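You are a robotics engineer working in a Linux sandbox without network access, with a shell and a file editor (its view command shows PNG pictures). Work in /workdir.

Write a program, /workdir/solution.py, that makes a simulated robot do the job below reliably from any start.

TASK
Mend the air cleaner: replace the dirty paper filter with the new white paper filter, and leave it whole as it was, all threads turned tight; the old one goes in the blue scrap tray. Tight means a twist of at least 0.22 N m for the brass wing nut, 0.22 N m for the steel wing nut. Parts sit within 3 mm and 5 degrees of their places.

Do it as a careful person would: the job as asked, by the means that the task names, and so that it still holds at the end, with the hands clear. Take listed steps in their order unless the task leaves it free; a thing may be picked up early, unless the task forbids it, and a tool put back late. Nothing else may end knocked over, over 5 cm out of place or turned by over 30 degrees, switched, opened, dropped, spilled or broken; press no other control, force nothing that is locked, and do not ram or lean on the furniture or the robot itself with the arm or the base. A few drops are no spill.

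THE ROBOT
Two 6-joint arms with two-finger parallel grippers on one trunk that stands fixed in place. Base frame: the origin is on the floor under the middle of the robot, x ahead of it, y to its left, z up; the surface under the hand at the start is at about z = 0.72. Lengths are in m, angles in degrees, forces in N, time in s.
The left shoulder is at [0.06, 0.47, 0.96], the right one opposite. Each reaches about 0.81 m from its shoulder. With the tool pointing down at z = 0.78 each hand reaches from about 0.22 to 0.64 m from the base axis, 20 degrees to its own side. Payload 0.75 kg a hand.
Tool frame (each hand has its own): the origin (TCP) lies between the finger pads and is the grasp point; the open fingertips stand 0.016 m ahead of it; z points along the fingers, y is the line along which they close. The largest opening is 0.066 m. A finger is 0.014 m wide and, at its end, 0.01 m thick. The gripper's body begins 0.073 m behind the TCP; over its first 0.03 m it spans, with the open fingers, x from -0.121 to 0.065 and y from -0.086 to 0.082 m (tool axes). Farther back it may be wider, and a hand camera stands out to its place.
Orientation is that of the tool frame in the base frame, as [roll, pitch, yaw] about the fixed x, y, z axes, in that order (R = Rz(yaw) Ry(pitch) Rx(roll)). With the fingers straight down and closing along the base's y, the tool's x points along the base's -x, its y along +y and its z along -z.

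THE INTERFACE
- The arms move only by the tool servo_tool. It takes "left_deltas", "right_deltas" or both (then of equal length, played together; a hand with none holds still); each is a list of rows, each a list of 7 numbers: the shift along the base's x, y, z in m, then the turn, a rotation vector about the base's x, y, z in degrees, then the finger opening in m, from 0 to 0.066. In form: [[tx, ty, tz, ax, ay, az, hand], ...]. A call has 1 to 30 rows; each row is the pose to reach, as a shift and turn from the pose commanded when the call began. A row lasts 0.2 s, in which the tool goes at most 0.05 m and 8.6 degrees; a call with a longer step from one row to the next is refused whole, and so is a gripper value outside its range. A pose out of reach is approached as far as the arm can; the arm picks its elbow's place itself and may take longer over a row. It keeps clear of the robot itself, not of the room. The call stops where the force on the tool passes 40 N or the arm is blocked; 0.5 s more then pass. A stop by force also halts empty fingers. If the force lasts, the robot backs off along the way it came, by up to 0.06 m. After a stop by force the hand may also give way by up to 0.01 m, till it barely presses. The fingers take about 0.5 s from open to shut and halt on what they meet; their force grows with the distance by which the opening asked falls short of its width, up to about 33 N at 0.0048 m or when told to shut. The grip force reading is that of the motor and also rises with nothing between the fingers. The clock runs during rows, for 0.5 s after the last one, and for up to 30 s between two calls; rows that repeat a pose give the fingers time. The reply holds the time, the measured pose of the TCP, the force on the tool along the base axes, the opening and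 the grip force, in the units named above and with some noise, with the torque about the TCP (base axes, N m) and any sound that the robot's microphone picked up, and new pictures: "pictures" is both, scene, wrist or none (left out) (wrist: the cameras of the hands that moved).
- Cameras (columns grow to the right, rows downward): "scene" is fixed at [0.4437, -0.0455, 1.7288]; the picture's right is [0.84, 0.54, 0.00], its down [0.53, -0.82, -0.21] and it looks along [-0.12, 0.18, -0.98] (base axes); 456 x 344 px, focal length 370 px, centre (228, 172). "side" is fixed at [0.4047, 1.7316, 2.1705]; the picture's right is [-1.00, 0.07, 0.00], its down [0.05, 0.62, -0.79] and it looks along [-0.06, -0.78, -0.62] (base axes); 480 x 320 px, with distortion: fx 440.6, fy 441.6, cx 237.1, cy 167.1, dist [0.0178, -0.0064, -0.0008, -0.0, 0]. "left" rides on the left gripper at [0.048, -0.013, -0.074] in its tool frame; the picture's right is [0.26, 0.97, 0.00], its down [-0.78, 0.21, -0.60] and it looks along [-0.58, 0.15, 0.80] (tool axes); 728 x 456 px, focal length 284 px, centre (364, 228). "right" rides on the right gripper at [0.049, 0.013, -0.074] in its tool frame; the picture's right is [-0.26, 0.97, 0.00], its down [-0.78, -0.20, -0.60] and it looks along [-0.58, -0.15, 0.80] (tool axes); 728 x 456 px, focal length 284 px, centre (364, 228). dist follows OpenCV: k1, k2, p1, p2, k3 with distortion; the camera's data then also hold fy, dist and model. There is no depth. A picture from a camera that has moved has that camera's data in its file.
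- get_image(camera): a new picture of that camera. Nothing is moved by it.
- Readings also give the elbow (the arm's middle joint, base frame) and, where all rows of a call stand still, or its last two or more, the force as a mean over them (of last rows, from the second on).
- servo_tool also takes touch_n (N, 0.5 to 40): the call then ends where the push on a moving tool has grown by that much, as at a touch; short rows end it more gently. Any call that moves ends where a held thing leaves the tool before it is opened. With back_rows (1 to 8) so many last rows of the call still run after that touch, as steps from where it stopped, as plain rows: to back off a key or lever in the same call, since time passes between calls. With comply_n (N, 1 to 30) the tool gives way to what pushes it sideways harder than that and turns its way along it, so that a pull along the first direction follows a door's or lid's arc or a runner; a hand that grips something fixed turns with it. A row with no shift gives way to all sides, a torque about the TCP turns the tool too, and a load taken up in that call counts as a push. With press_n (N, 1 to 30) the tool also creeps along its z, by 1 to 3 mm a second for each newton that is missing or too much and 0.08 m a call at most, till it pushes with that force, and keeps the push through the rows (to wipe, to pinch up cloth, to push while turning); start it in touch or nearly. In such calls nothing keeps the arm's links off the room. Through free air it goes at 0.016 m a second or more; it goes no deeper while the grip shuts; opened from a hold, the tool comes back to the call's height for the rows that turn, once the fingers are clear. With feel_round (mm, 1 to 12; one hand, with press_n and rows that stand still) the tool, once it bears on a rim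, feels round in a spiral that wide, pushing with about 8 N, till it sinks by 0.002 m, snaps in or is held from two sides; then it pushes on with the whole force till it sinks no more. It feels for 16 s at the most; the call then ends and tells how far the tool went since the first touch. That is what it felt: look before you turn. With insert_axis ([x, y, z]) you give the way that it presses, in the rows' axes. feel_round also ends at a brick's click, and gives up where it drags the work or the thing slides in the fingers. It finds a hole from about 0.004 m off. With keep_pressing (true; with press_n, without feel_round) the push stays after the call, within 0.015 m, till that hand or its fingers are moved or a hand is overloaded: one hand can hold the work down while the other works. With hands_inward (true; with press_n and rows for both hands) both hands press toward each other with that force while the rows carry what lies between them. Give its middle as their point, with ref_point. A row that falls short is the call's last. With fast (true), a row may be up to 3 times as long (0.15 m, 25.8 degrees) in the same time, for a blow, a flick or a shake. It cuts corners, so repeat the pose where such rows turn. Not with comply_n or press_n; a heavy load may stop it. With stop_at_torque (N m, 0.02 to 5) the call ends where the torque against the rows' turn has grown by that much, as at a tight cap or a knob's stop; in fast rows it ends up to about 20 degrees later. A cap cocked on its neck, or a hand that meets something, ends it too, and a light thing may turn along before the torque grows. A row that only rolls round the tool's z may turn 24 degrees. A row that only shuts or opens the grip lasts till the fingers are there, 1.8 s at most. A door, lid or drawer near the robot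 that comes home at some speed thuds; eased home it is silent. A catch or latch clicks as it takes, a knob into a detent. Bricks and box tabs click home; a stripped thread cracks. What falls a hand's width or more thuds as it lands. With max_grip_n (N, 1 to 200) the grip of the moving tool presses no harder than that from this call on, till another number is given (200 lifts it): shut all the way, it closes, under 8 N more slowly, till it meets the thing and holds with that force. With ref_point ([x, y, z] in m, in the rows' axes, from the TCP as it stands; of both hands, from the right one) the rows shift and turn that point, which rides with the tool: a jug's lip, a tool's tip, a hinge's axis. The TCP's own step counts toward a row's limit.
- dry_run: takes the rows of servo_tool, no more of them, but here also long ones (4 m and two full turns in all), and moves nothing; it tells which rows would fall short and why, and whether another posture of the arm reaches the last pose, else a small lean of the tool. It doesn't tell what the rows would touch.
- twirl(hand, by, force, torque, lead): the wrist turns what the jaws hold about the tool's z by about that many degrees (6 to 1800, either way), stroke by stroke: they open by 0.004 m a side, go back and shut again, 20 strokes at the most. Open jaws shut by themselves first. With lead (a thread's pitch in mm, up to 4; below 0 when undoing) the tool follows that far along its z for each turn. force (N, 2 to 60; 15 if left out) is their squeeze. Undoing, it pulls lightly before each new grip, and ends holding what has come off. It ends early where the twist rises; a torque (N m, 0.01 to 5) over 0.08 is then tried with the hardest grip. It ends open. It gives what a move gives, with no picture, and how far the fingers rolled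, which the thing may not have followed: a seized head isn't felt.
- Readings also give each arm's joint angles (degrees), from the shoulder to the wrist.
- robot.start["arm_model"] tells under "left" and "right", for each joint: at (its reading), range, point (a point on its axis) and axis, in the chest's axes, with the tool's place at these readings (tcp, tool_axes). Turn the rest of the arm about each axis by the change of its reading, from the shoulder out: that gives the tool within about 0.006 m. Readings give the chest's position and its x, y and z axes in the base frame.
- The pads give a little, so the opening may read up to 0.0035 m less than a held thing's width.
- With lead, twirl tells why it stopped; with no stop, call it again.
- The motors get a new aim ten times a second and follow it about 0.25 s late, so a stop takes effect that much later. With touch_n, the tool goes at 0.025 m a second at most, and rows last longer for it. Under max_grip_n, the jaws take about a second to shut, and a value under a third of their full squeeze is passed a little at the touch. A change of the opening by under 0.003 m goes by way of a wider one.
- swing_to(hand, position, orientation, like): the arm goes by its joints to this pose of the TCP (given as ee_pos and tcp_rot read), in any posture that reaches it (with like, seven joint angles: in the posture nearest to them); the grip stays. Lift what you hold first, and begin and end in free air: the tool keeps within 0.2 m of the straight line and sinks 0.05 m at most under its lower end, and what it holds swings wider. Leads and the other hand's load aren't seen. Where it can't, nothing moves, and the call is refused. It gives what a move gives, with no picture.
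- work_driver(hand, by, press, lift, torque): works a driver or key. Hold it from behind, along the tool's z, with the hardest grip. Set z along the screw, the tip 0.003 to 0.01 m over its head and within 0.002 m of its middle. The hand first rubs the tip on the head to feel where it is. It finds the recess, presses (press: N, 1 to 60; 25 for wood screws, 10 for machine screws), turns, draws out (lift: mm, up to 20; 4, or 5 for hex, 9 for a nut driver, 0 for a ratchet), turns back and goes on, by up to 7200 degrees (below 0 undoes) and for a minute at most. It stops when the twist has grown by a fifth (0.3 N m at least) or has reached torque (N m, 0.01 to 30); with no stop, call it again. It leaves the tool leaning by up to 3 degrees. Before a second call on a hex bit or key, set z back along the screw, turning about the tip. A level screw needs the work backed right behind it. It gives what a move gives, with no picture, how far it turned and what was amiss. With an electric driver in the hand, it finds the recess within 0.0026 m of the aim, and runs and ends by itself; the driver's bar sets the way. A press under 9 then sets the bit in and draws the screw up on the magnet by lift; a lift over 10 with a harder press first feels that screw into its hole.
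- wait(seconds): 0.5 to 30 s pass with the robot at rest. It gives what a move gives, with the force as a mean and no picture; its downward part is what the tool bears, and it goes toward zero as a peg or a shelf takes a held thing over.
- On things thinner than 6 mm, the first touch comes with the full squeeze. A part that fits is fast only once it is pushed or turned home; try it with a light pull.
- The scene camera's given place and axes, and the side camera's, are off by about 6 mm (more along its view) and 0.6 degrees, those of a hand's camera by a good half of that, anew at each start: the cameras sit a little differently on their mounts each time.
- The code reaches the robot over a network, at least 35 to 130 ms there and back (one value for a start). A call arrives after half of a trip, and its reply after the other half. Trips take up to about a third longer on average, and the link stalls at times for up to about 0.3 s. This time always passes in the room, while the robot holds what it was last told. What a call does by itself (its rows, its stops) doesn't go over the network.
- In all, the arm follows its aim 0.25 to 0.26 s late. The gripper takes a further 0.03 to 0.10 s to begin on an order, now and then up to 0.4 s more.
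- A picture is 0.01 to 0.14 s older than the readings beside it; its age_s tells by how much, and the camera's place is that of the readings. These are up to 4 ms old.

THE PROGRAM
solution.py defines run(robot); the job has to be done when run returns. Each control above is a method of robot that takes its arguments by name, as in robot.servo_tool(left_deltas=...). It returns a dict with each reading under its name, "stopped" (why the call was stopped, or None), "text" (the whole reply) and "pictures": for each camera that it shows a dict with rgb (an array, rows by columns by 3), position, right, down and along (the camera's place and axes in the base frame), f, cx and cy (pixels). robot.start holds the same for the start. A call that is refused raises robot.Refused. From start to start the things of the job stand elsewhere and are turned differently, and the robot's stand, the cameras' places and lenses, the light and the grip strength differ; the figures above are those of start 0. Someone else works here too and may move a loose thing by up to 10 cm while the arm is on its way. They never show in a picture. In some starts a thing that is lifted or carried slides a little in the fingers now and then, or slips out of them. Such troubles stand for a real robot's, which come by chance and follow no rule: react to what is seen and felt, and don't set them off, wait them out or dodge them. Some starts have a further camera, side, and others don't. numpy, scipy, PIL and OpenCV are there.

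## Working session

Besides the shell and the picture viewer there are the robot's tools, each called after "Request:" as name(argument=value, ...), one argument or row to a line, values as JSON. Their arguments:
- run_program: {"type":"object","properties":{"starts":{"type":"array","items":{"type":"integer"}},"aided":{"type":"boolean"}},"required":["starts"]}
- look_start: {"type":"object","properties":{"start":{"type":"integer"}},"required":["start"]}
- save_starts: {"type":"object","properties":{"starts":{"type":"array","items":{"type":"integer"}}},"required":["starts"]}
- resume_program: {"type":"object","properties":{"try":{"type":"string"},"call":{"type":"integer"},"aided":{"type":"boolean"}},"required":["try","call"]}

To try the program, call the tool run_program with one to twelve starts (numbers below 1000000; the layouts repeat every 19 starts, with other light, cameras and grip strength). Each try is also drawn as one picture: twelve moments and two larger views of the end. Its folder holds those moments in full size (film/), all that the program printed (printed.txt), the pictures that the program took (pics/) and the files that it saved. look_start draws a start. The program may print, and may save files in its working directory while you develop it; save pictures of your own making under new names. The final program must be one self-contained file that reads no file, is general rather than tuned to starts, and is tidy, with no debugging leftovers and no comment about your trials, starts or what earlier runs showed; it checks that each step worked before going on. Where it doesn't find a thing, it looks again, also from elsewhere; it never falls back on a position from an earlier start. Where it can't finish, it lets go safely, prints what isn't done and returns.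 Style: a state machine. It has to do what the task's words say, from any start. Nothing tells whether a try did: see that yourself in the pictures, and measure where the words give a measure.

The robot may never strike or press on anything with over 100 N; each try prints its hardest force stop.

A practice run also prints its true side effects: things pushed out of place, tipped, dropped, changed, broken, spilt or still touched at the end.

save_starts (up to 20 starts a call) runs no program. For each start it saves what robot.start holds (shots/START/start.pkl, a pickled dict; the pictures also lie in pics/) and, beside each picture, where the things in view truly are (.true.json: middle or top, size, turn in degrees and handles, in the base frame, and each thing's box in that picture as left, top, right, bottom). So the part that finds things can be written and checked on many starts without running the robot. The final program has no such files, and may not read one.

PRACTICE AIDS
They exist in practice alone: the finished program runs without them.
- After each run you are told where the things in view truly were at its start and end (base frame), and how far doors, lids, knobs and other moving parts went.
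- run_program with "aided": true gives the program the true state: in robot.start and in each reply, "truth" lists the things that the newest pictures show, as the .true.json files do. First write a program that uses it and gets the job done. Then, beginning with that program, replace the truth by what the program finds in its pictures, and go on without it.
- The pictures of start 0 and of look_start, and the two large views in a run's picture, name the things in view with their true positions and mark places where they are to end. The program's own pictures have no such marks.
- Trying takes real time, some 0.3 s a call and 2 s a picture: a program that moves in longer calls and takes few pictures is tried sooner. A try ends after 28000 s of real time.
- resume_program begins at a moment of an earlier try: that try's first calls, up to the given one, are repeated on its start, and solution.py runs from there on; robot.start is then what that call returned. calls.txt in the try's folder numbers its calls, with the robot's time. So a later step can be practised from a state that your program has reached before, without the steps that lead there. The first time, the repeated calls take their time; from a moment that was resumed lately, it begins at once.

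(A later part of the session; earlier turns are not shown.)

```bash
cd /workdir && cat src/c_fingers.py src/d_things.py
```

```text
# ---------------------------------------------------------------- the robot's own fingers

TIP_Z = 0.0163
TIP_NEAR_X, TIP_FAR_X = 0.0072, -0.0026


class Fingers:
    """The fingers' edges that a hand camera sees."""

    def __init__(self, opening):
        self.opening = opening

    def edges(self, eye):
        edges = []
        for side in (-1, 1):
            near = np.array([TIP_NEAR_X, side * self.opening / 2, TIP_Z])
            far = np.array([TIP_FAR_X, side * self.opening / 2, TIP_Z])
            edges.append(line(0.9 * near + 0.1 * far, 0.1 * near + 0.9 * far, 8))
            back = np.array([-0.361, side * 0.1, -1])
            edges.append(line(far + back * 0.002, far + back * 0.04, 16))
            near, back = near + [0, side * 0.0021, 0], np.array([0.2045, side * 0.429, -1])
            edges.append(line(near + back * 0.002, near + back * 0.028, 16))
        return edges

    def hides(self, points, eye):
        return np.zeros(len(points), bool)


def finger_mask(view, tool, opening):
    """The pixels that the fingers cover, with a small margin."""
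    mask = np.zeros(view.blind.shape, np.uint8)
    for side in (-1, 1):
        corners = np.array([[TIP_NEAR_X, 0, TIP_Z], [TIP_FAR_X, 0, TIP_Z], [TIP_NEAR_X, 0.0021, TIP_Z],
                            [-0.0315, 0.008, -0.064], [0.012, 0, -0.02], [0.0146, 0.0176, -0.02],
                            [0.022, 0.004, -0.025], [0.024, 0.035, -0.032], [0.02, 0.06, -0.05],
                            [0.01, 0.0, -0.06], [0.0, 0.06, -0.06]])
        pixels = view.project(tool.at((corners + [0, opening / 2, 0]) * [1, side, 1]))
        for piece in (pixels[[0, 1, 2, 3, 4, 5, 9]], pixels[3:]):
            cv2.fillConvexPoly(mask, cv2.convexHull(np.clip(piece, -4000, 4000).astype(np.int32)), 1)
    return cv2.dilate(mask, np.ones((5, 5), np.uint8))


def find_fingers(view, tool, opening):
    """Where the fingers show in a hand camera's picture, as the pose of the tool; None if unclear."""
    shape = Shape(("fingers", Fingers(opening)))
    shifts, _ = best_shifts(view, shape, tool, sight_shifts(view, tool.at([0, 0, 0.012]), 0.012, 0.018, 0.0015),
                            blur=1.0)
    eye = tool.inverse().at(view.camera.pos)
    pose, support = fit(view, shape, tool.shifted(shifts[0]), eye, 0.005, 0.3)
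    return pose if support > 0.7 else None


# ---------------------------------------------------------------- the things of the job

BENCH_Z = 0.72
PLATE_TOP = 0.0124
STUD_TOP = 0.181
NECK = 0.03  # the cleaner's radius between its plate and its flange


def glaring(r, g, b):
    return (r > 250) & (g > 240) & (b > 235)


def wooden(r, g, b):
    warm = (r > 0.99 * g) & (r < 1.35 * g) & (r > 1.04 * b) & (g > 0.98 * b) & (g < 1.65 * b)
    return warm & (r > 110) | glaring(r, g, b)


def grey(r, g, b):
    return np.maximum(r, b) < 1.35 * np.minimum(g, np.minimum(r, b)) + 8


def dark(r, g, b):
    return grey(r, g, b) & ((g < 150) | ~wooden(r, g, b))


def blue(r, g, b):
    return (b > 1.25 * r + 8) & (b > 1.1 * g)


def orange(r, g, b):
    lit = ((r > 1.5 * g) | (r > 250) & (g < 220)) & (r > 1.55 * b) & (r > 120)
    return lit | (r > 1.9 * g) & (r > 2 * b) & (r > 45)


def rusty(r, g, b):
    return (r > 1.18 * g) & (g < 1.3 * b) & (r < 2 * g)


def yellow(r, g, b):
    return (g > 1.4 * b) & (r < 1.5 * g)


@dataclass(eq=False)
class Thing:
    """What a thing looks like. Its origin is the middle of its underside."""
    name: str
    shape: Shape
    radius: float
    height: float
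    rings: list  # the solids that look the same however it is turned
    paints: list  # (radius, height, colour, least share) of circles of known colour on or round it
    is_round: bool = True

    @property
    def middle(self):
        return UP * self.height / 2

    def painted(self, view, pose, shifts, count=None):
        """For each shift of the pose, whether the (first so many) colours are right, and by how much."""
        shares = np.array([view.share(pose.at(circle(radius, z, 16)[0]), shifts, colour) - least
                           for radius, z, colour, least in self.paints[:count]])
        return shares.min(0) >= 0, shares.mean(0)


@dataclass
class Gate:
    """A height of a part over the bench at which an opening in it has to be aimed with care."""
    height: float
    mouth: float  # how high that opening is on the part
    play: float  # how far off the middle it may be
    beyond: float = -0.008  # how far the part is sent on from there
    through: float = -0.003  # how far it has to get


@dataclass(eq=False)
class Part(Thing):
    """A loose part of the cleaner."""
    seat: float = 0.0  # the height over the bench at which it belongs
    gates: tuple = ()  # on its way down
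    rims: tuple = ()  # (radius, height) of a circle at each end that has its colour
    pad: float = 0.0  # the height on the part at which the finger pads take it
    width: float = 0.0
    opening: float = 0.066
    squeeze: float = 200.0
    pitch: float = 0.0
    travel: float = 0.0  # the length of thread between resting on the stud and tight

    def depth_of(self, pose):
        """How far the part would reach into the bench in a pose."""
        return BENCH_Z - pose.at(np.vstack([self.shape.edges(UP)[0], circle(self.radius, 0)[0]]))[:, 2].min()


def oblong(x, y):
    return np.array([[1, 1], [-1, 1], [-1, -1], [1, -1]]) * [x, y]


def wing_nut(radius, height, bore):
    wing = Slab([(0.0074, 0.0026), (0.0148, 0.0052), (0.0187, 0.0121), (0.0167, 0.0174), (0.0094, 0.0168),
                 (0.0055, 0.009)], -0.0018, 0.0018)
    upright = turn([np.pi / 2, 0, 0])
    return Shape(("boss", Tube(radius, 0, height, bore)), ("wings", wing, Pose(rot=upright)),
                 ("wings", wing, Pose(rot=about_z(180) @ upright)))


def paper_filter(name, colour):
    shape = Shape(("sole", Tube(0.029, 0, 0.004, shows="top foot")),
                  ("pleats", Tube(0.0213, 0.004, 0.058, shows="sides")),
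                  ("cap", Tube(0.0227, 0.058, 0.06, 0.0046, "top bore")))
    return Part(name, shape, 0.029, 0.06, ["cap"], [(0.014, 0.06, colour, 0.6)],
                seat=0.066, gates=(Gate(0.124, 0.057, 0.0024), Gate(0.08, 0.057, 0.0008, -0.0055, -0.0022)),
                rims=((0.029, 0.002), (0.0227, 0.0599)), pad=0.054, width=0.0445, squeeze=16)


BASE = Thing(
    "air cleaner", Shape(("plate", Slab(oblong(0.08, 0.06), 0, PLATE_TOP)),
                         ("flange", Tube(0.0451, 0.062, 0.07, 0.0411, "top bore")),
                         ("floor", Tube(0.0445, 0.062, 0.066, shows="")),
                         ("spigot", Tube(0.011, 0.066, 0.074, shows="top foot")),
                         ("stud", Tube(0.0039, 0.074, 0.137, shows="sides")),
                         ("stud", Tube(0.0029, 0.137, 0.1798, shows="sides")),
                         ("tip", Tube(0.0019, 0.1798, STUD_TOP, shows="top"))),
    0.046, STUD_TOP, ["flange", "tip"], [(0.043, 0.07, grey, 0.5), (0.115, 0, wooden, 0.3)], is_round=False)
TRAY = Thing(
    "scrap tray", Shape(("walls", Slab(oblong(0.064, 0.054), 0, 0.03))),
    0.075, 0.03, [], [(0.045, 0.02, blue, 0.75), (0.095, 0, wooden, 0.4)], is_round=False)
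COVER = Part(
    "cover", Shape(("skirt", Tube(0.0398, 0, 0.08, shows="sides")),
                   ("skirt", Dome((0.0398, 0), (0.0397, 0.08), (0.0365, 0.0873))),
                   ("lid", Tube(0.0365, 0.08, 0.0873, shows="top")),
                   ("knob", Tube(0.0199, 0.0896, 0.1014, shows="top foot sides")),
                   ("hole", Tube(0.01, 0.1, 0.102, 0.0038, "bore"))),
    0.04, 0.102, ["lid", "knob"], [(0.029, 0.088, dark, 0.7)],
    seat=0.066, gates=(Gate(0.096, 0.085, 0.0018), Gate(0.07, 0, 0.0013, -0.006, -0.001)),
    rims=((0.0398, 0.005), (0.0199, 0.1)), pad=0.1, width=0.0394)
SLEEVE = Part(
    "foam sleeve", Shape(("foam", Tube(0.0289, 0, 0.044, 0.0236, "top foot sides bore depth"))),
    0.029, 0.044, ["foam"], [(0.0263, 0.044, yellow, 0.6)],
    seat=0.07, gates=(Gate(0.126, 0, 0.0009), Gate(0.07, 0, 0.0015, -0.002, 0.003)),
    rims=((0.0289, 0.003), (0.0289, 0.0439)), pad=0.036, width=0.057, squeeze=14)
SLEEVE_EXIT = Gate(0.08, SLEEVE.height, 0.0009, 0.008, 0.003)  # where its top meets the filter's cap on the way up
STEEL_NUT = Part(
    "steel wing nut", wing_nut(0.0071, 0.0086, 0.0033), 0.019, 0.018, ["boss"],
    [(0.0052, 0.0086, grey, 0.4), (0.026, 0, wooden, 0.2)], is_round=False,
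    seat=0.168, gates=(Gate(STUD_TOP, 0, 0.0013),), pad=0.0115, width=0.013, opening=0.046,
    pitch=0.001, travel=0.007)
BRASS_NUT = Part(
    "brass wing nut", wing_nut(0.0079, 0.0092, 0.0043), 0.019, 0.018, ["boss"],
    [(0.0061, 0.0092, yellow, 0.4), (0.026, 0, wooden, 0.2)], is_round=False,
    seat=0.126, gates=(Gate(STUD_TOP, 0, 0.0022),), pad=0.0115, width=0.0147, opening=0.046,
    pitch=0.00125, travel=0.0078)
OLD_FILTER = paper_filter("dirty filter", rusty)
NEW_FILTER = paper_filter("new filter", orange)


def best_yaw(view, shape, pose, shifts, parts=None, step=10):
    """The pose, shifted and turned about its own axis, in which a shape lies best on the picture's edges."""
    tries = []
    for yaw in np.arange(-90, 90, step):
        turned = pose @ Pose(rot=about_z(yaw))
        ranked, scores = best_shifts(view, shape, turned, shifts, parts)
        tries.append((scores[0], turned.shifted(ranked[0])))
    return max(tries, key=lambda entry: entry[0])[1]


def standing_fits(view, thing, guess, reach, sink=0.006):
    """Fits, the likeliest first, of a thing that stands within reach of a guess, its height known to within
    `sink`. In a wide search the colour round it has to be right too."""
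    top, colours = UP * thing.height, None if reach > 0.1 else 1
    step = 1.5 * np.linalg.norm(guess.at(top) - view.camera.pos) / view.focal[0]
    shifts = grid(span(reach, step), span(reach, step), [0]) @ guess.rot.T
    shifts = shifts[view.clear(view.project(guess.at(top) + shifts))]
    if len(shifts) == 0:
        return
    right, scores = thing.painted(view, guess, shifts, colours)
    shifts, scores = shifts[right], 0.3 * scores[right]
    if thing.rings and len(shifts):
        points, along = thing.shape.edges(UP, thing.rings)
        points, along = guess.at(points), along @ guess.rot.T
        scores += in_batches(lambda batch: agreement(view, points + batch[:, None], along, 1.5), shifts, 500)
    for _ in range(6):
        if len(shifts) == 0:
            return
        pose = guess.shifted(shifts[np.argmax(scores)])
        others = np.linalg.norm(shifts - shifts[np.argmax(scores)], axis=1) > 0.6 * thing.radius
        shifts, scores = shifts[others], scores[others]
        near = sight_shifts(view, pose.at(top), (2 if thing.rings else 5) * step, 2 * sink, max(sink, 0.003))
        if thing.is_round:
            pose = pose.shifted(best_shifts(view, thing.shape, pose, near)[0][0])
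        else:
            pose = best_yaw(view, thing.shape, pose, near)
        pose, support = fit(view, thing.shape, pose, top, (0.01, 0.01, sink), (1.2, 1.2, 8), reaches=(3, 3, 2, 2))
        yield pose, support * thing.painted(view, pose, NO_SHIFT, colours)[0][0]


def tippings(pose, pivot, tilts):
    """The pose, tipped about a pivot toward all sides by each of some angles."""
    return [pose @ Pose().turned(about_z(yaw) @ about_y(tilt), pivot) for tilt in tilts
            for yaw in np.linspace(0, 360, int(33 * np.sin(np.radians(tilt))) + 1, endpoint=False)]


def rim_shares(view, part, pose, shifts, mask):
    """For each shift of a round part's pose, the lesser share of its two rims that lies on a mask. Only what is
    in view counts."""
    shares = []
    for radius, z in part.rims:
        rim = circle(radius, z, 24)[0]
        showing = ~part.shape.hides(rim, pose.inverse().at(view.camera.pos))
        pixels = view.project(pose.at(rim) + shifts[:, None])
        seen = view.clear(pixels) & showing & ~view.screen.hides(pose.at(rim), view.camera.pos)
        shares.append(((view.sample(pixels, mask) * seen).sum(1) + 1) / (seen.sum(1) + 1))
    return np.min(shares, axis=0)


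def tilted_fits(view, part, guesses, shifts):
    """Fits, the likeliest first, of a round part from some poses that are each tried with all the shifts."""
    colour = part.paints[0][2]
    mask = cv2.dilate(colour(*np.moveaxis(view.soft, -1, 0)).astype(np.uint8), np.ones((5, 5), np.uint8))
    near_mask, starts = cv2.distanceTransform(1 - mask, cv2.DIST_L2, 3), []
    for guess in guesses:
        pixels = view.project(guess.at([[0, 0, z] for _, z in part.rims]) + shifts[:, None])
        size = part.radius * view.focal[0] / np.linalg.norm(guess.at(part.middle) - view.camera.pos)
        likely = shifts[view.clear(pixels).any(1) & (view.sample(pixels, near_mask) < 1.3 * size).all(1)]
        if len(likely) and len(likely := likely[rim_shares(view, part, guess, likely, mask) > 0.5]):
            ranked, scores = best_shifts(view, part.shape, guess, likely)
            starts.append((scores[0], guess.shifted(ranked[0])))
    for _, start in sorted(starts, key=lambda entry: -entry[0])[:12]:
        pose, support = fit(view, part.shape, start, part.middle, 0.008, (6, 6, 0), (5, 4, 3, 2, 2))
        if np.sum(view.clear(view.project(trace(view, part.shape, pose)[0]))) > 50:
            yield pose, support * min(1, 0.15 + rim_shares(view, part, pose, NO_SHIFT, mask)[0])


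def loose_fits(view, part, point, reach):
    """Fits of a part that stands, leans or lies within reach of a point on the bench."""
    foot = Pose([*point[:2], BENCH_Z])
    yield from standing_fits(view, part, foot.shifted(UP * PLATE_TOP / 2), reach, 0.008)
    if part.is_round:
        guesses = [guess.shifted(UP * part.depth_of(guess))
                   for guess in tippings(foot, part.middle, (15, 30, 45, 60, 76, 93))]
        yield from tilted_fits(view, part, guesses, grid(span(reach, 0.003), span(reach, 0.003), [0]))


def fits_near(view, part, known):
    """Fits of a loose part close to its known pose."""
    if not known.tilted:
        return standing_fits(view, part, Pose(known.pos), 0.025)
    middle = known.at(part.middle)
    near = sight_shifts(view, middle, 0.17 * np.linalg.norm(middle - view.camera.pos), 0.012)
    return tilted_fits(view, part, tippings(known, part.middle, (0, 8)), near)


def find_tray(view, guess, reach):
    """Where the tray is within reach of a guess, told from where its blue ends; None if it isn't there."""
    shifts, rim = grid(span(reach, 0.002), span(reach, 0.002), [0]), TRAY.shape.edges(UP)[0]
    inside, outside = (view.share(guess.at(rim * [size, size, 1]), shifts, blue) for size in (0.92, 1.12))
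    scores = inside - outside
    return guess.shifted(shifts[scores > scores.max() - 0.03].mean(0)) if scores.max() > 0.8 else None


def locate(view, shape, guess, pivot, across, tilt, parts=None, rings=None):
    """Fits of a shape that is at most `across` m and `tilt` degrees from a guess, the likeliest first. Given rings
    round the pivot, it finds those first and then swings the rest into place."""
    near = sight_shifts(view, guess.at(pivot), across, min(across, 0.03), max(0.002, across / 6))
    for pose in likely_poses(view, shape, guess, near, across / 3, rings or parts):
        if rings:
            pose, _ = fit(view, shape, pose, pivot, 0.01, 0.01, (4, 3), rings)
            pose = best_turn(view, shape, pose, pivot, tilt, parts)
        yield fit(view, shape, pose, pivot, across / 2, (tilt / 2, tilt / 2, 1.5), (4, 3, 2, 2), parts, prior=guess)
```

```bash
cd /workdir && cat src/j_job.py
```

```text
# ---------------------------------------------------------------- the job

TIGHT_TWIST = 0.45  # N m beyond the wrist's own friction
MOST_TROUBLES = MOST_DETOURS = 8  # with any one part
NO_POINTS = np.zeros((0, 3))


class State(Enum):
    SURVEY = auto()
    CHOOSE = auto()
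    GRASP = auto()
    UNSCREW = auto()
    LIFT_OFF = auto()
    SET_DOWN = auto()
    PICK_UP = auto()
    PUT_ON = auto()
    TIGHTEN = auto()
    CHECK = auto()
    RECOVER = auto()
    LEAVE = auto()
    END = auto()


class Job:
    """The state machine. Each state is a method that returns the next state or raises Trouble."""

    def __init__(self, robot):
        self.link = Link(robot)
        self.hands = [Hand(self.link, side) for side in ("left", "right")]
        self.cleaner, self.bench = Cleaner(), Bench()
        self.planner = Planner(self.hands, self.cleaner, self.bench)
        self.part = self.plan = self.first_scene = None
        self.finished = set()  # the parts that are where they are to end
        self.troubles, self.detours = Counter(), Counter()
        self.surveyed = False
        self.state = self.failed = State.SURVEY

    @property
    def hand(self):
        return self.plan.hand

    @property
    def fitting(self):
        return OLD_FILTER in self.finished

    def step(self):
        try:
            self.state = getattr(self, self.state.name.lower())()
        except Exception as trouble:
            print(f"{self.state.name}: {trouble}")
            self.troubles[self.part] += 1
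            if self.plan:
                self.planner.failures[self.part, self.hand, self.plan.lean] += 1
            self.surveyed = False
            if self.state is not State.RECOVER:
                self.failed = self.state
            self.state = State.LEAVE if self.troubles[self.part] > MOST_TROUBLES else State.RECOVER

    # ------------------------------------------------------------ looking round and choosing

    def survey(self):
        """Finds the cleaner, the tray and the loose parts whose places aren't known, and maps the bench."""
        for hand in self.hands:
            hand.rest()
        self.surveyed = True
        scene = View(self.link.call("get_image", camera="scene")["pictures"]["scene"])
        if self.first_scene is None:
            rough = found(standing_fits(scene, self.cleaner.thing, Pose([0.45, 0, BENCH_Z]), 0.42, 0.003))
            if rough is None:
                raise Trouble("the cleaner is not to be seen")
            self.cleaner.pose = Pose(rough.pos, about_z(rough.yaw))
        lost = self.forget(self.part)
        views = []
        for hand in reversed(self.hands):
            self.use(hand)
            for ahead, aside in ((-0.03, 0.14), (0.06, 0.3)):
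                point = self.cleaner.pose.pos + [ahead, aside * hand.outward, 0.3]
                hand.go(hand.chain.eased(grasp_pose(point, 0, 0)))
                if ahead < 0 and lost and self.cleaner.bears(hand, lost):
                    return State.CHOOSE
                views.append(self.inspect(hand) if ahead < 0 else hand.look())
        if self.first_scene is None:
            self.first_scene = scene
            scene.camera = scene.camera.shifted((self.cleaner.pose.pos - rough.pos) * [1, 1, 0])
        scene.camera = self.first_scene.camera
        if not self.fitting:
            self.bench.tray = self.sighting([scene] + views, TRAY) or self.bench.tray
            if self.bench.tray is None:
                raise Trouble("the tray is not to be seen")
        for part in (NEW_FILTER, *TAKING_ORDER):
            if part not in (*self.cleaner.parts, *self.bench.standing, *self.finished):
                self.bench.standing[part] = self.search(part, scene, views)
        self.bench.draw([scene] + views, self.cleaner.pose)
        return State.CHOOSE

    def forget(self, part):
        """Gives up what is known of an unfinished part's place. Returns the part if it may be on the stud."""
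        if part is None or part in self.finished or self.bench.standing.pop(part, None):
            return None
        self.cleaner.parts.pop(part, None)
        return part

    def sighting(self, views, thing):
        """The pose in which a thing seems to stand anywhere on the bench, going by some pictures, or None."""
        middle = Pose([*self.cleaner.pose.pos[:2], BENCH_Z])
        pose = found(entry for view in views for entry in standing_fits(view, thing, middle, 0.45))
        return pose and Pose([*pose.pos[:2], BENCH_Z], about_z(pose.yaw))

    def search(self, part, scene, views):
        """Finds a loose part. It looks from close by wherever the bench has changed, wherever the part seems to be
        and round the cleaner, first with the nearer hand and then with the other, and at last all over the bench."""
        middle = self.cleaner.pose.pos
        points = self.bench.changes(self.first_scene, scene, middle)[:5]
        if pose := self.sighting(views + [scene], part):
            points.append(pose.pos)
        for rank, places in ((0, points + [middle]), (1, points + [middle]), (0, self.bench.sweep(middle))):
            fits = (entry for point in places for entry in self.look_over(point, rank, part))
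            if pose := found(fits, 0.78 if part is COVER else 0.71, 0.86 if part is COVER else 0.8):
                return pose
        raise Trouble(f"the {part.name} is not to be seen")

    def look_over(self, point, rank, part):
        """Fits of a part round a point, as one of the hands sees it from above."""
        hand = sorted(self.hands, key=lambda hand: np.linalg.norm(point - hand.chain.shoulder))[rank]
        heading = hand.chain.azimuth(point)
        over = hand.chain.eased(grasp_pose([*point[:2], BENCH_Z] + about_z(heading) @ [-0.045, 0, 0.235], heading, 0))
        if hand.chain.reaches(over):
            self.use(hand)
            hand.go(over)
            for pose, support in loose_fits(hand.look(), part, point, 0.09):
                others = [self.cleaner.pose, *self.bench.standing.values()]
                if all(np.linalg.norm((pose.at(part.middle) - other.pos)[:2]) > part.radius for other in others):
                    yield pose, support

    def choose(self):
        """Picks the next part, the hand for it and its way."""
        on = self.cleaner.parts
        if not self.surveyed:
            return State.SURVEY
        if self.fitting:
            self.part = next((part for part in FITTING_ORDER if part not in self.finished), None)
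        else:
            self.part = next((part for part in TAKING_ORDER if part in on), OLD_FILTER)
        if self.part is None:
            return State.LEAVE
        needs_hand = self.part.is_round == (self.failed is State.CHECK)  # to be seated anew, or to be tightened
        if self.fitting and self.part in on and self.cleaner.seats(self.part) and not needs_hand:
            return State.CHECK
        for kept_free in (self.kept_free(), NO_POINTS):
            if plan := self.plan_for(self.part, kept_free) or self.plan_detour(self.part, kept_free):
                self.plan = plan
                return State.GRASP if self.part in on else State.PICK_UP
        raise Trouble(f"no hand can take the {self.part.name} to its next place")

    @property
    def tray_spots(self):
        return self.bench.tray.at(grid([0, -0.012, 0.012], [0, -0.012, 0.012], [0.004]))

    def plan_for(self, part, kept_free):
        """The direct way for a part, if there is one. The cover always comes to the cleaner from the bench."""
        if part is OLD_FILTER:
            return self.planner.to_bench(part, self.tray_spots)
        if (part is NEW_FILTER or self.fitting) and not (part is COVER and part in self.cleaner.parts):
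            return self.planner.to_cleaner(part)
        return self.planner.to_bench(part, self.bench.spots(part, self.cleaner.pose, kept_free))

    def plan_detour(self, part, kept_free):
        """A way to a spot from which the other hand, or the same in another posture, can take a part on."""
        takers = list(self.planner.at_cleaner(part))
        if part is OLD_FILTER:
            takers = [(hand, lean) for hand in self.hands for lean in (20, 30, 0)
                      if self.planner.at_bench(hand, lean, part, self.tray_spots)]
        if self.detours[part] >= MOST_DETOURS:
            return None
        spots = self.bench.spots(part, self.cleaner.pose, kept_free)
        plan = self.planner.to_takers(part, spots, takers) or self.planner.turned_round(part, spots)
        self.detours[part] += plan is not None
        return plan

    def kept_free(self):
        """Points that will be needed for the parts that have the least choice of places."""
        points = NO_POINTS
        for part in (OLD_FILTER, NEW_FILTER, BRASS_NUT):
            plan = part not in self.finished and part is not self.part and self.plan_for(part, points)
            for stop in (plan.take, plan.leave) if plan else ():
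                spot = self.cleaner.pose.pos + UP * part.seat if stop.spot is None else stop.spot
                tool = grasp_pose(spot + UP * part.pad, stop.heading, plan.lean)
                round_it = spot + circle(part.radius + 0.02, 0, 16)[0]
                points = np.vstack([points, tool.at(hand_outline(part.opening)), round_it])
        return points

    def use(self, hand):
        for other in self.hands:
            if other is not hand:
                other.rest()

    def inspect(self, hand):
        """Looks at the cleaner, and farther round its place if it isn't there."""
        view = self.cleaner.inspect(hand)
        if view is None:
            if pose := found(standing_fits(hand.look(), self.cleaner.thing, self.cleaner.pose, 0.13, 0.008)):
                self.cleaner.pose = pose
                view = self.cleaner.inspect(hand)
        if view is None:
            raise Trouble("the cleaner is not where it was")
        return view

    def see_on_cleaner(self):
        self.inspect(self.hand)
        part, pose = self.part, self.cleaner.parts[self.part]
        if part.pitch:
            pose = Pose(UP * np.clip(pose.pos[2] - 0.001, part.seat, part.seat + part.travel), about_z(pose.yaw))
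        return self.cleaner.pose @ pose

    def see_on_bench(self):
        pose = found(fits_near(self.hand.look(), self.part, self.bench.standing[self.part]))
        if pose is None:
            raise Trouble(f"the {self.part.name} is not where it was")
        self.bench.standing[self.part] = pose
        return pose

    # ------------------------------------------------------------ taking hold

    def take_hold(self, pose, see):
        """Closes in on a part, looking again on the way down, and grips it."""
        hand, part = self.hand, self.part
        self.use(hand)
        hand.opening = part.opening
        way, above = self.way_off(pose), part.height - part.pad + 0.014 if part.is_round else 0.012
        if self.plan.take.slanting:
            above += 0.015
        first = max(0.07, BENCH_Z + STUD_TOP + 0.03 - pose.at(UP * part.pad)[2]) if part in self.cleaner.parts else 0.09
        for gap in [first, above + 0.02] + [above] * 4:
            goal = hand.chain.eased(self.grasp_at(pose).shifted(way * gap), 0.595)
            (hand.go if gap == first else hand.move)(goal)
            before, pose = pose, see()
            if np.linalg.norm(pose.pos - before.pos) > 0.025:
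                raise Trouble(f"the {part.name} has been moved")
            if gap == above and np.linalg.norm(pose.pos - before.pos) < 0.004:
                break
        else:
            raise Trouble(f"the {part.name} is seen at a new place each time")
        point = pose.at(UP * part.pad)
        hand.trim(PAD, point + way * ((hand.pose.at(PAD) - point) @ way), 0.001)
        unhindered = hand.slide(Pose(point - hand.pose.rot @ PAD, hand.pose.rot), 0.008)
        if (hand.pose.at(PAD) - point) @ way > (0.009 if unhindered else 0.005):
            raise Trouble(f"the fingers do not get down beside the {part.name}")
        hand.trim(PAD, point, 0.0006, 0.002 if part.is_round else 0.0011)
        hand.grip(0, part.squeeze)
        self.correct_grip()
        hand.part, hand.hold = part, hand.pose.inverse() @ pose
        hand.hold.pos[1] = 0
        hand.relax()

    def correct_grip(self):
        """Takes a nut anew, higher or lower, where the fingers have closed on what is under it or over it."""
        hand, part = self.hand, self.part
        for _ in range(0 if part.is_round else 3):
            if hand.grips(part):
                break
            rise = np.copysign(0.0025, hand.read("width") - part.width)
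            hand.grip(part.opening)
            hand.nudge(rise)
            hand.grip(0, part.squeeze)
        if not hand.grips(part):
            raise Trouble(f"the fingers did not close on the {part.name} as they should")

    def grasp_at(self, pose):
        heading = self.plan.take.heading
        spin = wrap(pose.yaw - heading, 180) if self.part.pitch and self.part in self.cleaner.parts else 0
        return grasp_pose(pose.at(UP * self.part.pad), heading, self.plan.lean, spin, pose.axis if pose.tilted else UP)

    def way_off(self, pose):
        """The direction from which the hand comes to a part."""
        return -self.grasp_at(pose).axis if self.plan.take.slanting else UP

    def carry_on(self):
        self.hand.see_hold(self.hand.look())
        return State.PUT_ON if self.plan.leave.spot is None else State.SET_DOWN

    def grasp(self):
        """Grips the uppermost part on the cleaner."""
        self.take_hold(self.cleaner.place_of(self.part), self.see_on_cleaner)
        del self.cleaner.parts[self.part]
        if self.part.is_round:
            return State.LIFT_OFF
        return State.TIGHTEN if self.fitting and self.failed is not State.CHECK else State.UNSCREW

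    def pick_up(self):
        """Takes a part from the bench. The cover will hide the cleaner, so for it the hand first measures the cleaner
        from where it will hold it."""
        hand, part = self.hand, self.part
        if part is COVER and self.plan.leave.spot is None:
            self.use(hand)
            hand.go(grasp_pose(self.on_axis(STUD_TOP + 0.035), self.plan.leave.heading, self.plan.lean))
            self.inspect(hand)
        self.take_hold(self.bench.standing[part], self.see_on_bench)
        way = unit(self.way_off(self.bench.standing.pop(part)) + 0.2 * UP)
        hand.move(hand.pose.shifted(way * 0.03 / way[2]), step=0.01)
        return self.carry_on()

    def let_go(self):
        """Opens the fingers and draws them off upward. Returns where the part was left."""
        hand = self.hand
        pose, hand.part = hand.part and hand.held, None
        hand.relax()
        hand.grip(self.part.opening)
        hand.move(hand.raised(hand.pose, min(hand.pose.pos[2] + 0.035, 1.0)), step=0.008)
        return pose

    # ------------------------------------------------------------ nuts

    def regrip(self, roll, rise):
        """Takes the nut, which has risen so far from its seat, anew half a turn further back. The hand is kept
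        on its axis, and takes it the deeper the more room there is under it."""
        hand, nut = self.hand, self.part
        height = self.cleaner.pose.pos[2] + nut.seat + nut.pad + 0.7 * np.clip(rise, 0, nut.travel)
        middle = hand.chain.forward(hand.command - hand.lag.mean(0)).pos
        shift = 0.3 * (hand.pose.pos - middle) * [1, 1, 0] * (not hand.adrift)
        shift[2] = np.clip(0.5 * (height - hand.pose.at(PAD)[2]), -0.0015, 0.0015)
        rows = [(1.04 * roll * share, 0, nut.opening) for share in np.linspace(0, 1, 10)]
        hand.spin(rows + [(roll, 1, nut.opening)] * 2 + [(roll, 1, 0)], shift, max_grip_n=nut.squeeze)
        self.correct_grip()

    def turn_to(self, roll, pace, torque):
        """Turns the held nut till the last joint is at an angle. Returns whether a stop on torque ended that."""
        change = roll - self.hand.command[ROLL]
        shares = np.linspace(0, 1, int(abs(change) / pace) + 2)[1:]
        return self.hand.spin([(change * share, 0, 0) for share in shares], stop_at_torque=torque)

    def undo_to(self, roll, torques):
        """Turns the held nut loose till the last joint is at an angle. Where it binds, it is turned back a little
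        and tried again, slowly and with the next of some torques."""
        for torque in torques:
            if not self.turn_to(roll, 22 if torque < 0.3 else 8, torque):
                return
            self.hand.relax()
            self.turn_to(self.hand.command[ROLL] + 25, 8, 0.3)
        raise Trouble(f"the {self.part.name} jams")

    def unscrew(self):
        """Turns a nut off its thread. It is off after enough turns, or as soon as it rises with the hand."""
        hand, nut = self.hand, self.part
        rises = np.arange(min(self.height - nut.seat, nut.travel), nut.travel + 1.6 * nut.pitch, nut.pitch / 2)
        for rise in rises:
            if rise > rises[0]:
                self.regrip(180, rise)
            taken, may_be_tight = hand.pose.pos[2], rise < rises[0] + 0.7 * nut.pitch and rise < nut.travel / 2
            self.undo_to(0 if rise == rises[-1] else -90, (0.8, 0.8) if may_be_tight else (0.25, 0.3, 0.3, 0.5, 0.8))
            if (lifted := hand.pose.pos[2] - taken) > 0.0028:
                break
        hand.hold = hand.pose.inverse() @ self.cleaner.pose @ Pose(UP * (nut.seat + nut.travel + lifted))
        hand.hold.pos[:2] = 0
        return State.LIFT_OFF

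    def tighten(self):
        """Runs the held nut down its thread and turns it tight."""
        hand, nut = self.hand, self.part
        rise, friction = min(self.height - nut.seat, nut.travel), []
        for _ in range(int(2 * nut.travel / nut.pitch) + 8):
            stopped = self.turn_to(90, 9, 0.1)
            idle = float(np.clip(np.median(friction or [0.1]), 0.03, 0.2))
            if (stopped or hand.twist > idle + 0.12) and self.creep(idle):
                break
            friction.append(hand.twist)
            if hand.command[ROLL] > 70:
                rise -= nut.pitch / 2
                self.regrip(-180, rise)
        else:
            raise Trouble(f"the {nut.name} does not come tight")
        hand.grip(nut.opening)
        self.let_go()
        return State.CHECK

    def creep(self, idle):
        """Turns on in small steps till the twist is high enough. Returns False if the nut still runs freely."""
        hand, free = self.hand, 0
        while free < 3 and hand.command[ROLL] < 165:
            self.correct_grip()
            missing = idle + TIGHT_TWIST - hand.twist
            if missing < 0:
                return True
            free = free + 1 if hand.twist < idle + 0.05 else 0
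            hand.spin([(min(0.8 + 7 * missing, 3.5), 0, 0)] * 2)
        return False

    # ------------------------------------------------------------ along the stud

    def on_axis(self, height, offset=(0, 0)):
        """The point for the held part's origin at a height on the cleaner. The sleeve follows the filter till it is
        on its seat."""
        filter_on = self.part is SLEEVE and (self.cleaner.parts.get(OLD_FILTER) or self.cleaner.parts.get(NEW_FILTER))
        middle = filter_on.pos[:2] if filter_on and height > SLEEVE.seat else np.zeros(2)
        return self.cleaner.pose.at([*(middle + offset), height])

    @property
    def height(self):
        """How high the held part's origin is on the cleaner."""
        return self.hand.held.pos[2] - self.cleaner.pose.pos[2]

    def slide_to(self, height, step=0.007):
        return self.hand.slide(self.hand.carrying(self.on_axis(height), self.hand.pose.rot), step)

    def pass_gate(self, gate):
        """Takes the held part up or down through a gate, feeling round it if need be. Returns whether it passed."""
        hand, way = self.hand, np.sign(gate.beyond)
        round_about = 1.3 * gate.play * circle(1.0, 0, 6)[0][[0, 2, 4, 1, 3, 5], :2]
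        for offset in np.vstack([np.zeros((3, 2)), round_about]):
            hand.move(hand.carrying(self.on_axis(gate.height - way * 0.0045, offset), hand.pose.rot), step=0.005)
            self.cleaner.inspect(hand, 0.006)
            point = hand.hold.at(UP * gate.mouth)
            hand.trim(point, self.on_axis(gate.height + gate.mouth, offset), min(0.0005, 0.35 * gate.play))
            hand.dip(point, gate.height + gate.beyond - self.height)
            if way * (self.height - gate.height - gate.through) > 0:
                return True
        return False

    def lift_off(self):
        """Lifts the held part off the stud."""
        hand, part = self.hand, self.part
        if self.plan.take.slanting:
            hand.move(hand.carrying(self.on_axis(self.height + 0.012), hand.pose.rot), step=0.002, learn=False)
        self.cleaner.inspect(hand, 0.006)
        caught = part is SLEEVE and self.height < SLEEVE_EXIT.height + 0.002 and not self.pass_gate(SLEEVE_EXIT)
        if caught or not self.slide_to(STUD_TOP + 0.012):
            raise Trouble(f"the {part.name} does not come off")
        return self.carry_on()

    def look_past(self, rot):
        """Looks at the cleaner past the held part, from where the fingers hide the least of it. For the cover this
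        only shows whether the cleaner has been moved, as it was measured better beforehand."""
        hand, known, sag = self.hand, self.cleaner.pose, self.hand.sag
        aside = unit(rot[:, 1] * [1, 1, 0]) * 0.11
        aside *= np.sign(aside @ (hand.chain.shoulder - known.pos))
        tools = [hand.chain.eased(hand.carrying(self.on_axis(STUD_TOP + 0.025) + about_z(yaw) @ aside, rot))
                 for yaw in span(60, 30)]
        hand.go(max(tools, key=lambda tool: hand.would_see(tool, self.cleaner.thing.shape, known)))
        self.inspect(hand)
        if self.part is COVER and np.linalg.norm(self.cleaner.pose.pos - known.pos) < 0.02:
            self.cleaner.pose, hand.sag = known, sag

    def put_on(self):
        """Takes the held part down the stud to its seat, or a nut to the start of its thread."""
        hand, part, plan = self.hand, self.part, self.plan
        rot = grasp_pose(np.zeros(3), plan.leave.heading, plan.lean).rot
        if part.is_round:
            self.look_past(rot)
        hand.go(hand.chain.eased(hand.carrying(self.on_axis(STUD_TOP + 0.025), rot), 0.595))
        if part.is_round:
            self.cleaner.inspect(hand, 0.008)
        else:
            self.inspect(hand)
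        hand.move(hand.carrying(self.on_axis(STUD_TOP + 0.01), rot), step=0.01)
        rest = part.seat + part.travel
        for gate in part.gates:
            for height in (0.155, 0.125, gate.height + 0.008):
                if gate.height + 0.007 < height < min(self.height - 0.003, STUD_TOP):
                    if not self.slide_to(height):
                        raise Trouble(f"the {part.name} meets something on the cleaner")
                    self.cleaner.inspect(hand, 0.008)
            if not self.pass_gate(gate) and self.height > rest + 0.006:
                raise Trouble(f"the {part.name} does not pass along the stud")
        if part is not SLEEVE and (self.height < rest + 0.012 or self.slide_to(rest + 0.01)):
            self.slide_to(rest - 0.007, 0.004)
        if self.height > rest + (0.0045 if part.pitch else 0.006):
            raise Trouble(f"the {part.name} does not go down to its seat")
        if part.pitch:
            hand.relax()
            return State.TIGHTEN
        if part is SLEEVE:
            hand.relax()
            hand.trim(hand.hold.pos, self.cleaner.pose.at(UP * self.height), 0.0007)
        self.let_go()
        return State.CHECK

    def check(self):
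        """Sees that the part just fitted sits where it belongs. A round part's height shows best from the side."""
        hand, foot = next(hand for hand in self.hands if not hand.resting), self.cleaner.pose.pos
        if self.part.is_round:
            heading = hand.chain.azimuth(foot) + (0, 30, -30)[self.troubles[self.part] % 3]
            hand.go(hand.chain.eased(grasp_pose(foot + about_z(heading) @ [-0.09, 0, 0.22], heading, 0)))
        if not (self.cleaner.bears(hand, self.part) and self.cleaner.seats(self.part)):
            raise Trouble(f"the {self.part.name} is not on its seat")
        self.finished.add(self.part)
        return State.CHOOSE

    # ------------------------------------------------------------ on the bench

    def set_down(self):
        """Puts the held part on its spot, the dirty filter in the tray."""
        hand, part, spot, axis = self.hand, self.part, self.plan.leave.spot, self.plan.leave.axis
        scrap = part is OLD_FILTER and np.linalg.norm(spot - self.bench.tray.pos) < 0.025
        rot = grasp_pose(np.zeros(3), self.plan.leave.heading, self.plan.lean, axis=axis).rot
        hand.go(hand.carrying(spot + UP * 0.055, rot, axis))
        view = hand.look()
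        hand.see_hold(view)
        if scrap:
            tray = find_tray(view.behind(part.shape, hand.held), self.bench.tray, 0.03)
            if tray is None:
                raise Trouble("the tray is not where it was")
            spot = spot + (tray.pos - self.bench.tray.pos) * [1, 1, 0]
        hand.move(hand.carrying(spot + UP * 0.04, rot, axis))
        if not hand.slide(hand.carrying(spot + UP * 0.012, rot, axis), 0.01):
            raise Trouble(f"something is in the way of the {part.name}")
        if hand.slide(hand.carrying(spot - UP * 0.02, rot, axis), 0.003):
            raise Trouble(f"nothing bears the {part.name}")
        self.bench.standing[part] = Pose(self.let_go().pos, tilt_onto(UP, axis))
        if abs(self.plan.lean) > STEEP:
            return State.SURVEY
        pose = self.see_on_bench()
        if scrap:
            if hand.look().behind(part.shape, pose).share(pose.at(circle(0.036, 0.002)[0]), NO_SHIFT, blue)[0] < 0.7:
                raise Trouble(f"the {part.name} is not in the tray")
            self.finished.add(part)
        return State.CHOOSE

    # ------------------------------------------------------------ trouble and the end

    def recover(self):
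        """Gets the hand out of trouble. A part that it still holds is tried again or put down; else all is looked
        at anew."""
        hand = self.plan and self.hand
        if hand and hand.has_part:
            on_stud = np.linalg.norm((hand.held.pos - self.cleaner.pose.pos)[:2]) < 0.015 and self.height < STUD_TOP
            if self.failed is State.PUT_ON and (not on_stud or self.slide_to(STUD_TOP + 0.012)):
                again = self.troubles[self.part] % 2 and self.part is not COVER
                return State.PUT_ON if again else self.find_other_spot()
            if not on_stud:
                return self.find_other_spot()
            if self.part.is_round:
                self.slide_to(self.part.seat - 0.007)
        if hand and not hand.resting:
            if not hand.has_part:
                hand.grip(self.part.opening)
            self.let_go()
        return State.SURVEY

    def find_other_spot(self):
        if self.plan.leave.spot is not None:
            self.bench.shun(self.plan.leave.spot)
        for kept_free in (self.kept_free(), NO_POINTS):
            spots = self.bench.spots(self.part, self.cleaner.pose, kept_free)
            if leave := self.planner.at_bench(self.hand, self.plan.lean, self.part, spots):
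                self.plan.leave = leave
                return State.SET_DOWN
        raise Trouble(f"there is no room for the {self.part.name}")

    def leave(self):
        """Puts down whatever is still held, takes the hands away and tells what isn't done."""
        for hand in self.hands:
            with suppress(Exception):
                if hand.has_part and hand.slide(hand.pose.shifted(UP * (BENCH_Z - 0.02 - hand.held.pos[2])), 0.008):
                    continue
                hand.part = None
                hand.grip(WIDE)
                hand.rest()
        missing = [part.name for part in (OLD_FILTER, *FITTING_ORDER) if part not in self.finished]
        print("not done: " + ", ".join(missing) if missing else "the air cleaner is mended")
        return State.END


def run(robot):
    job = Job(robot)
    while job.state is not State.END:
        job.step()
```

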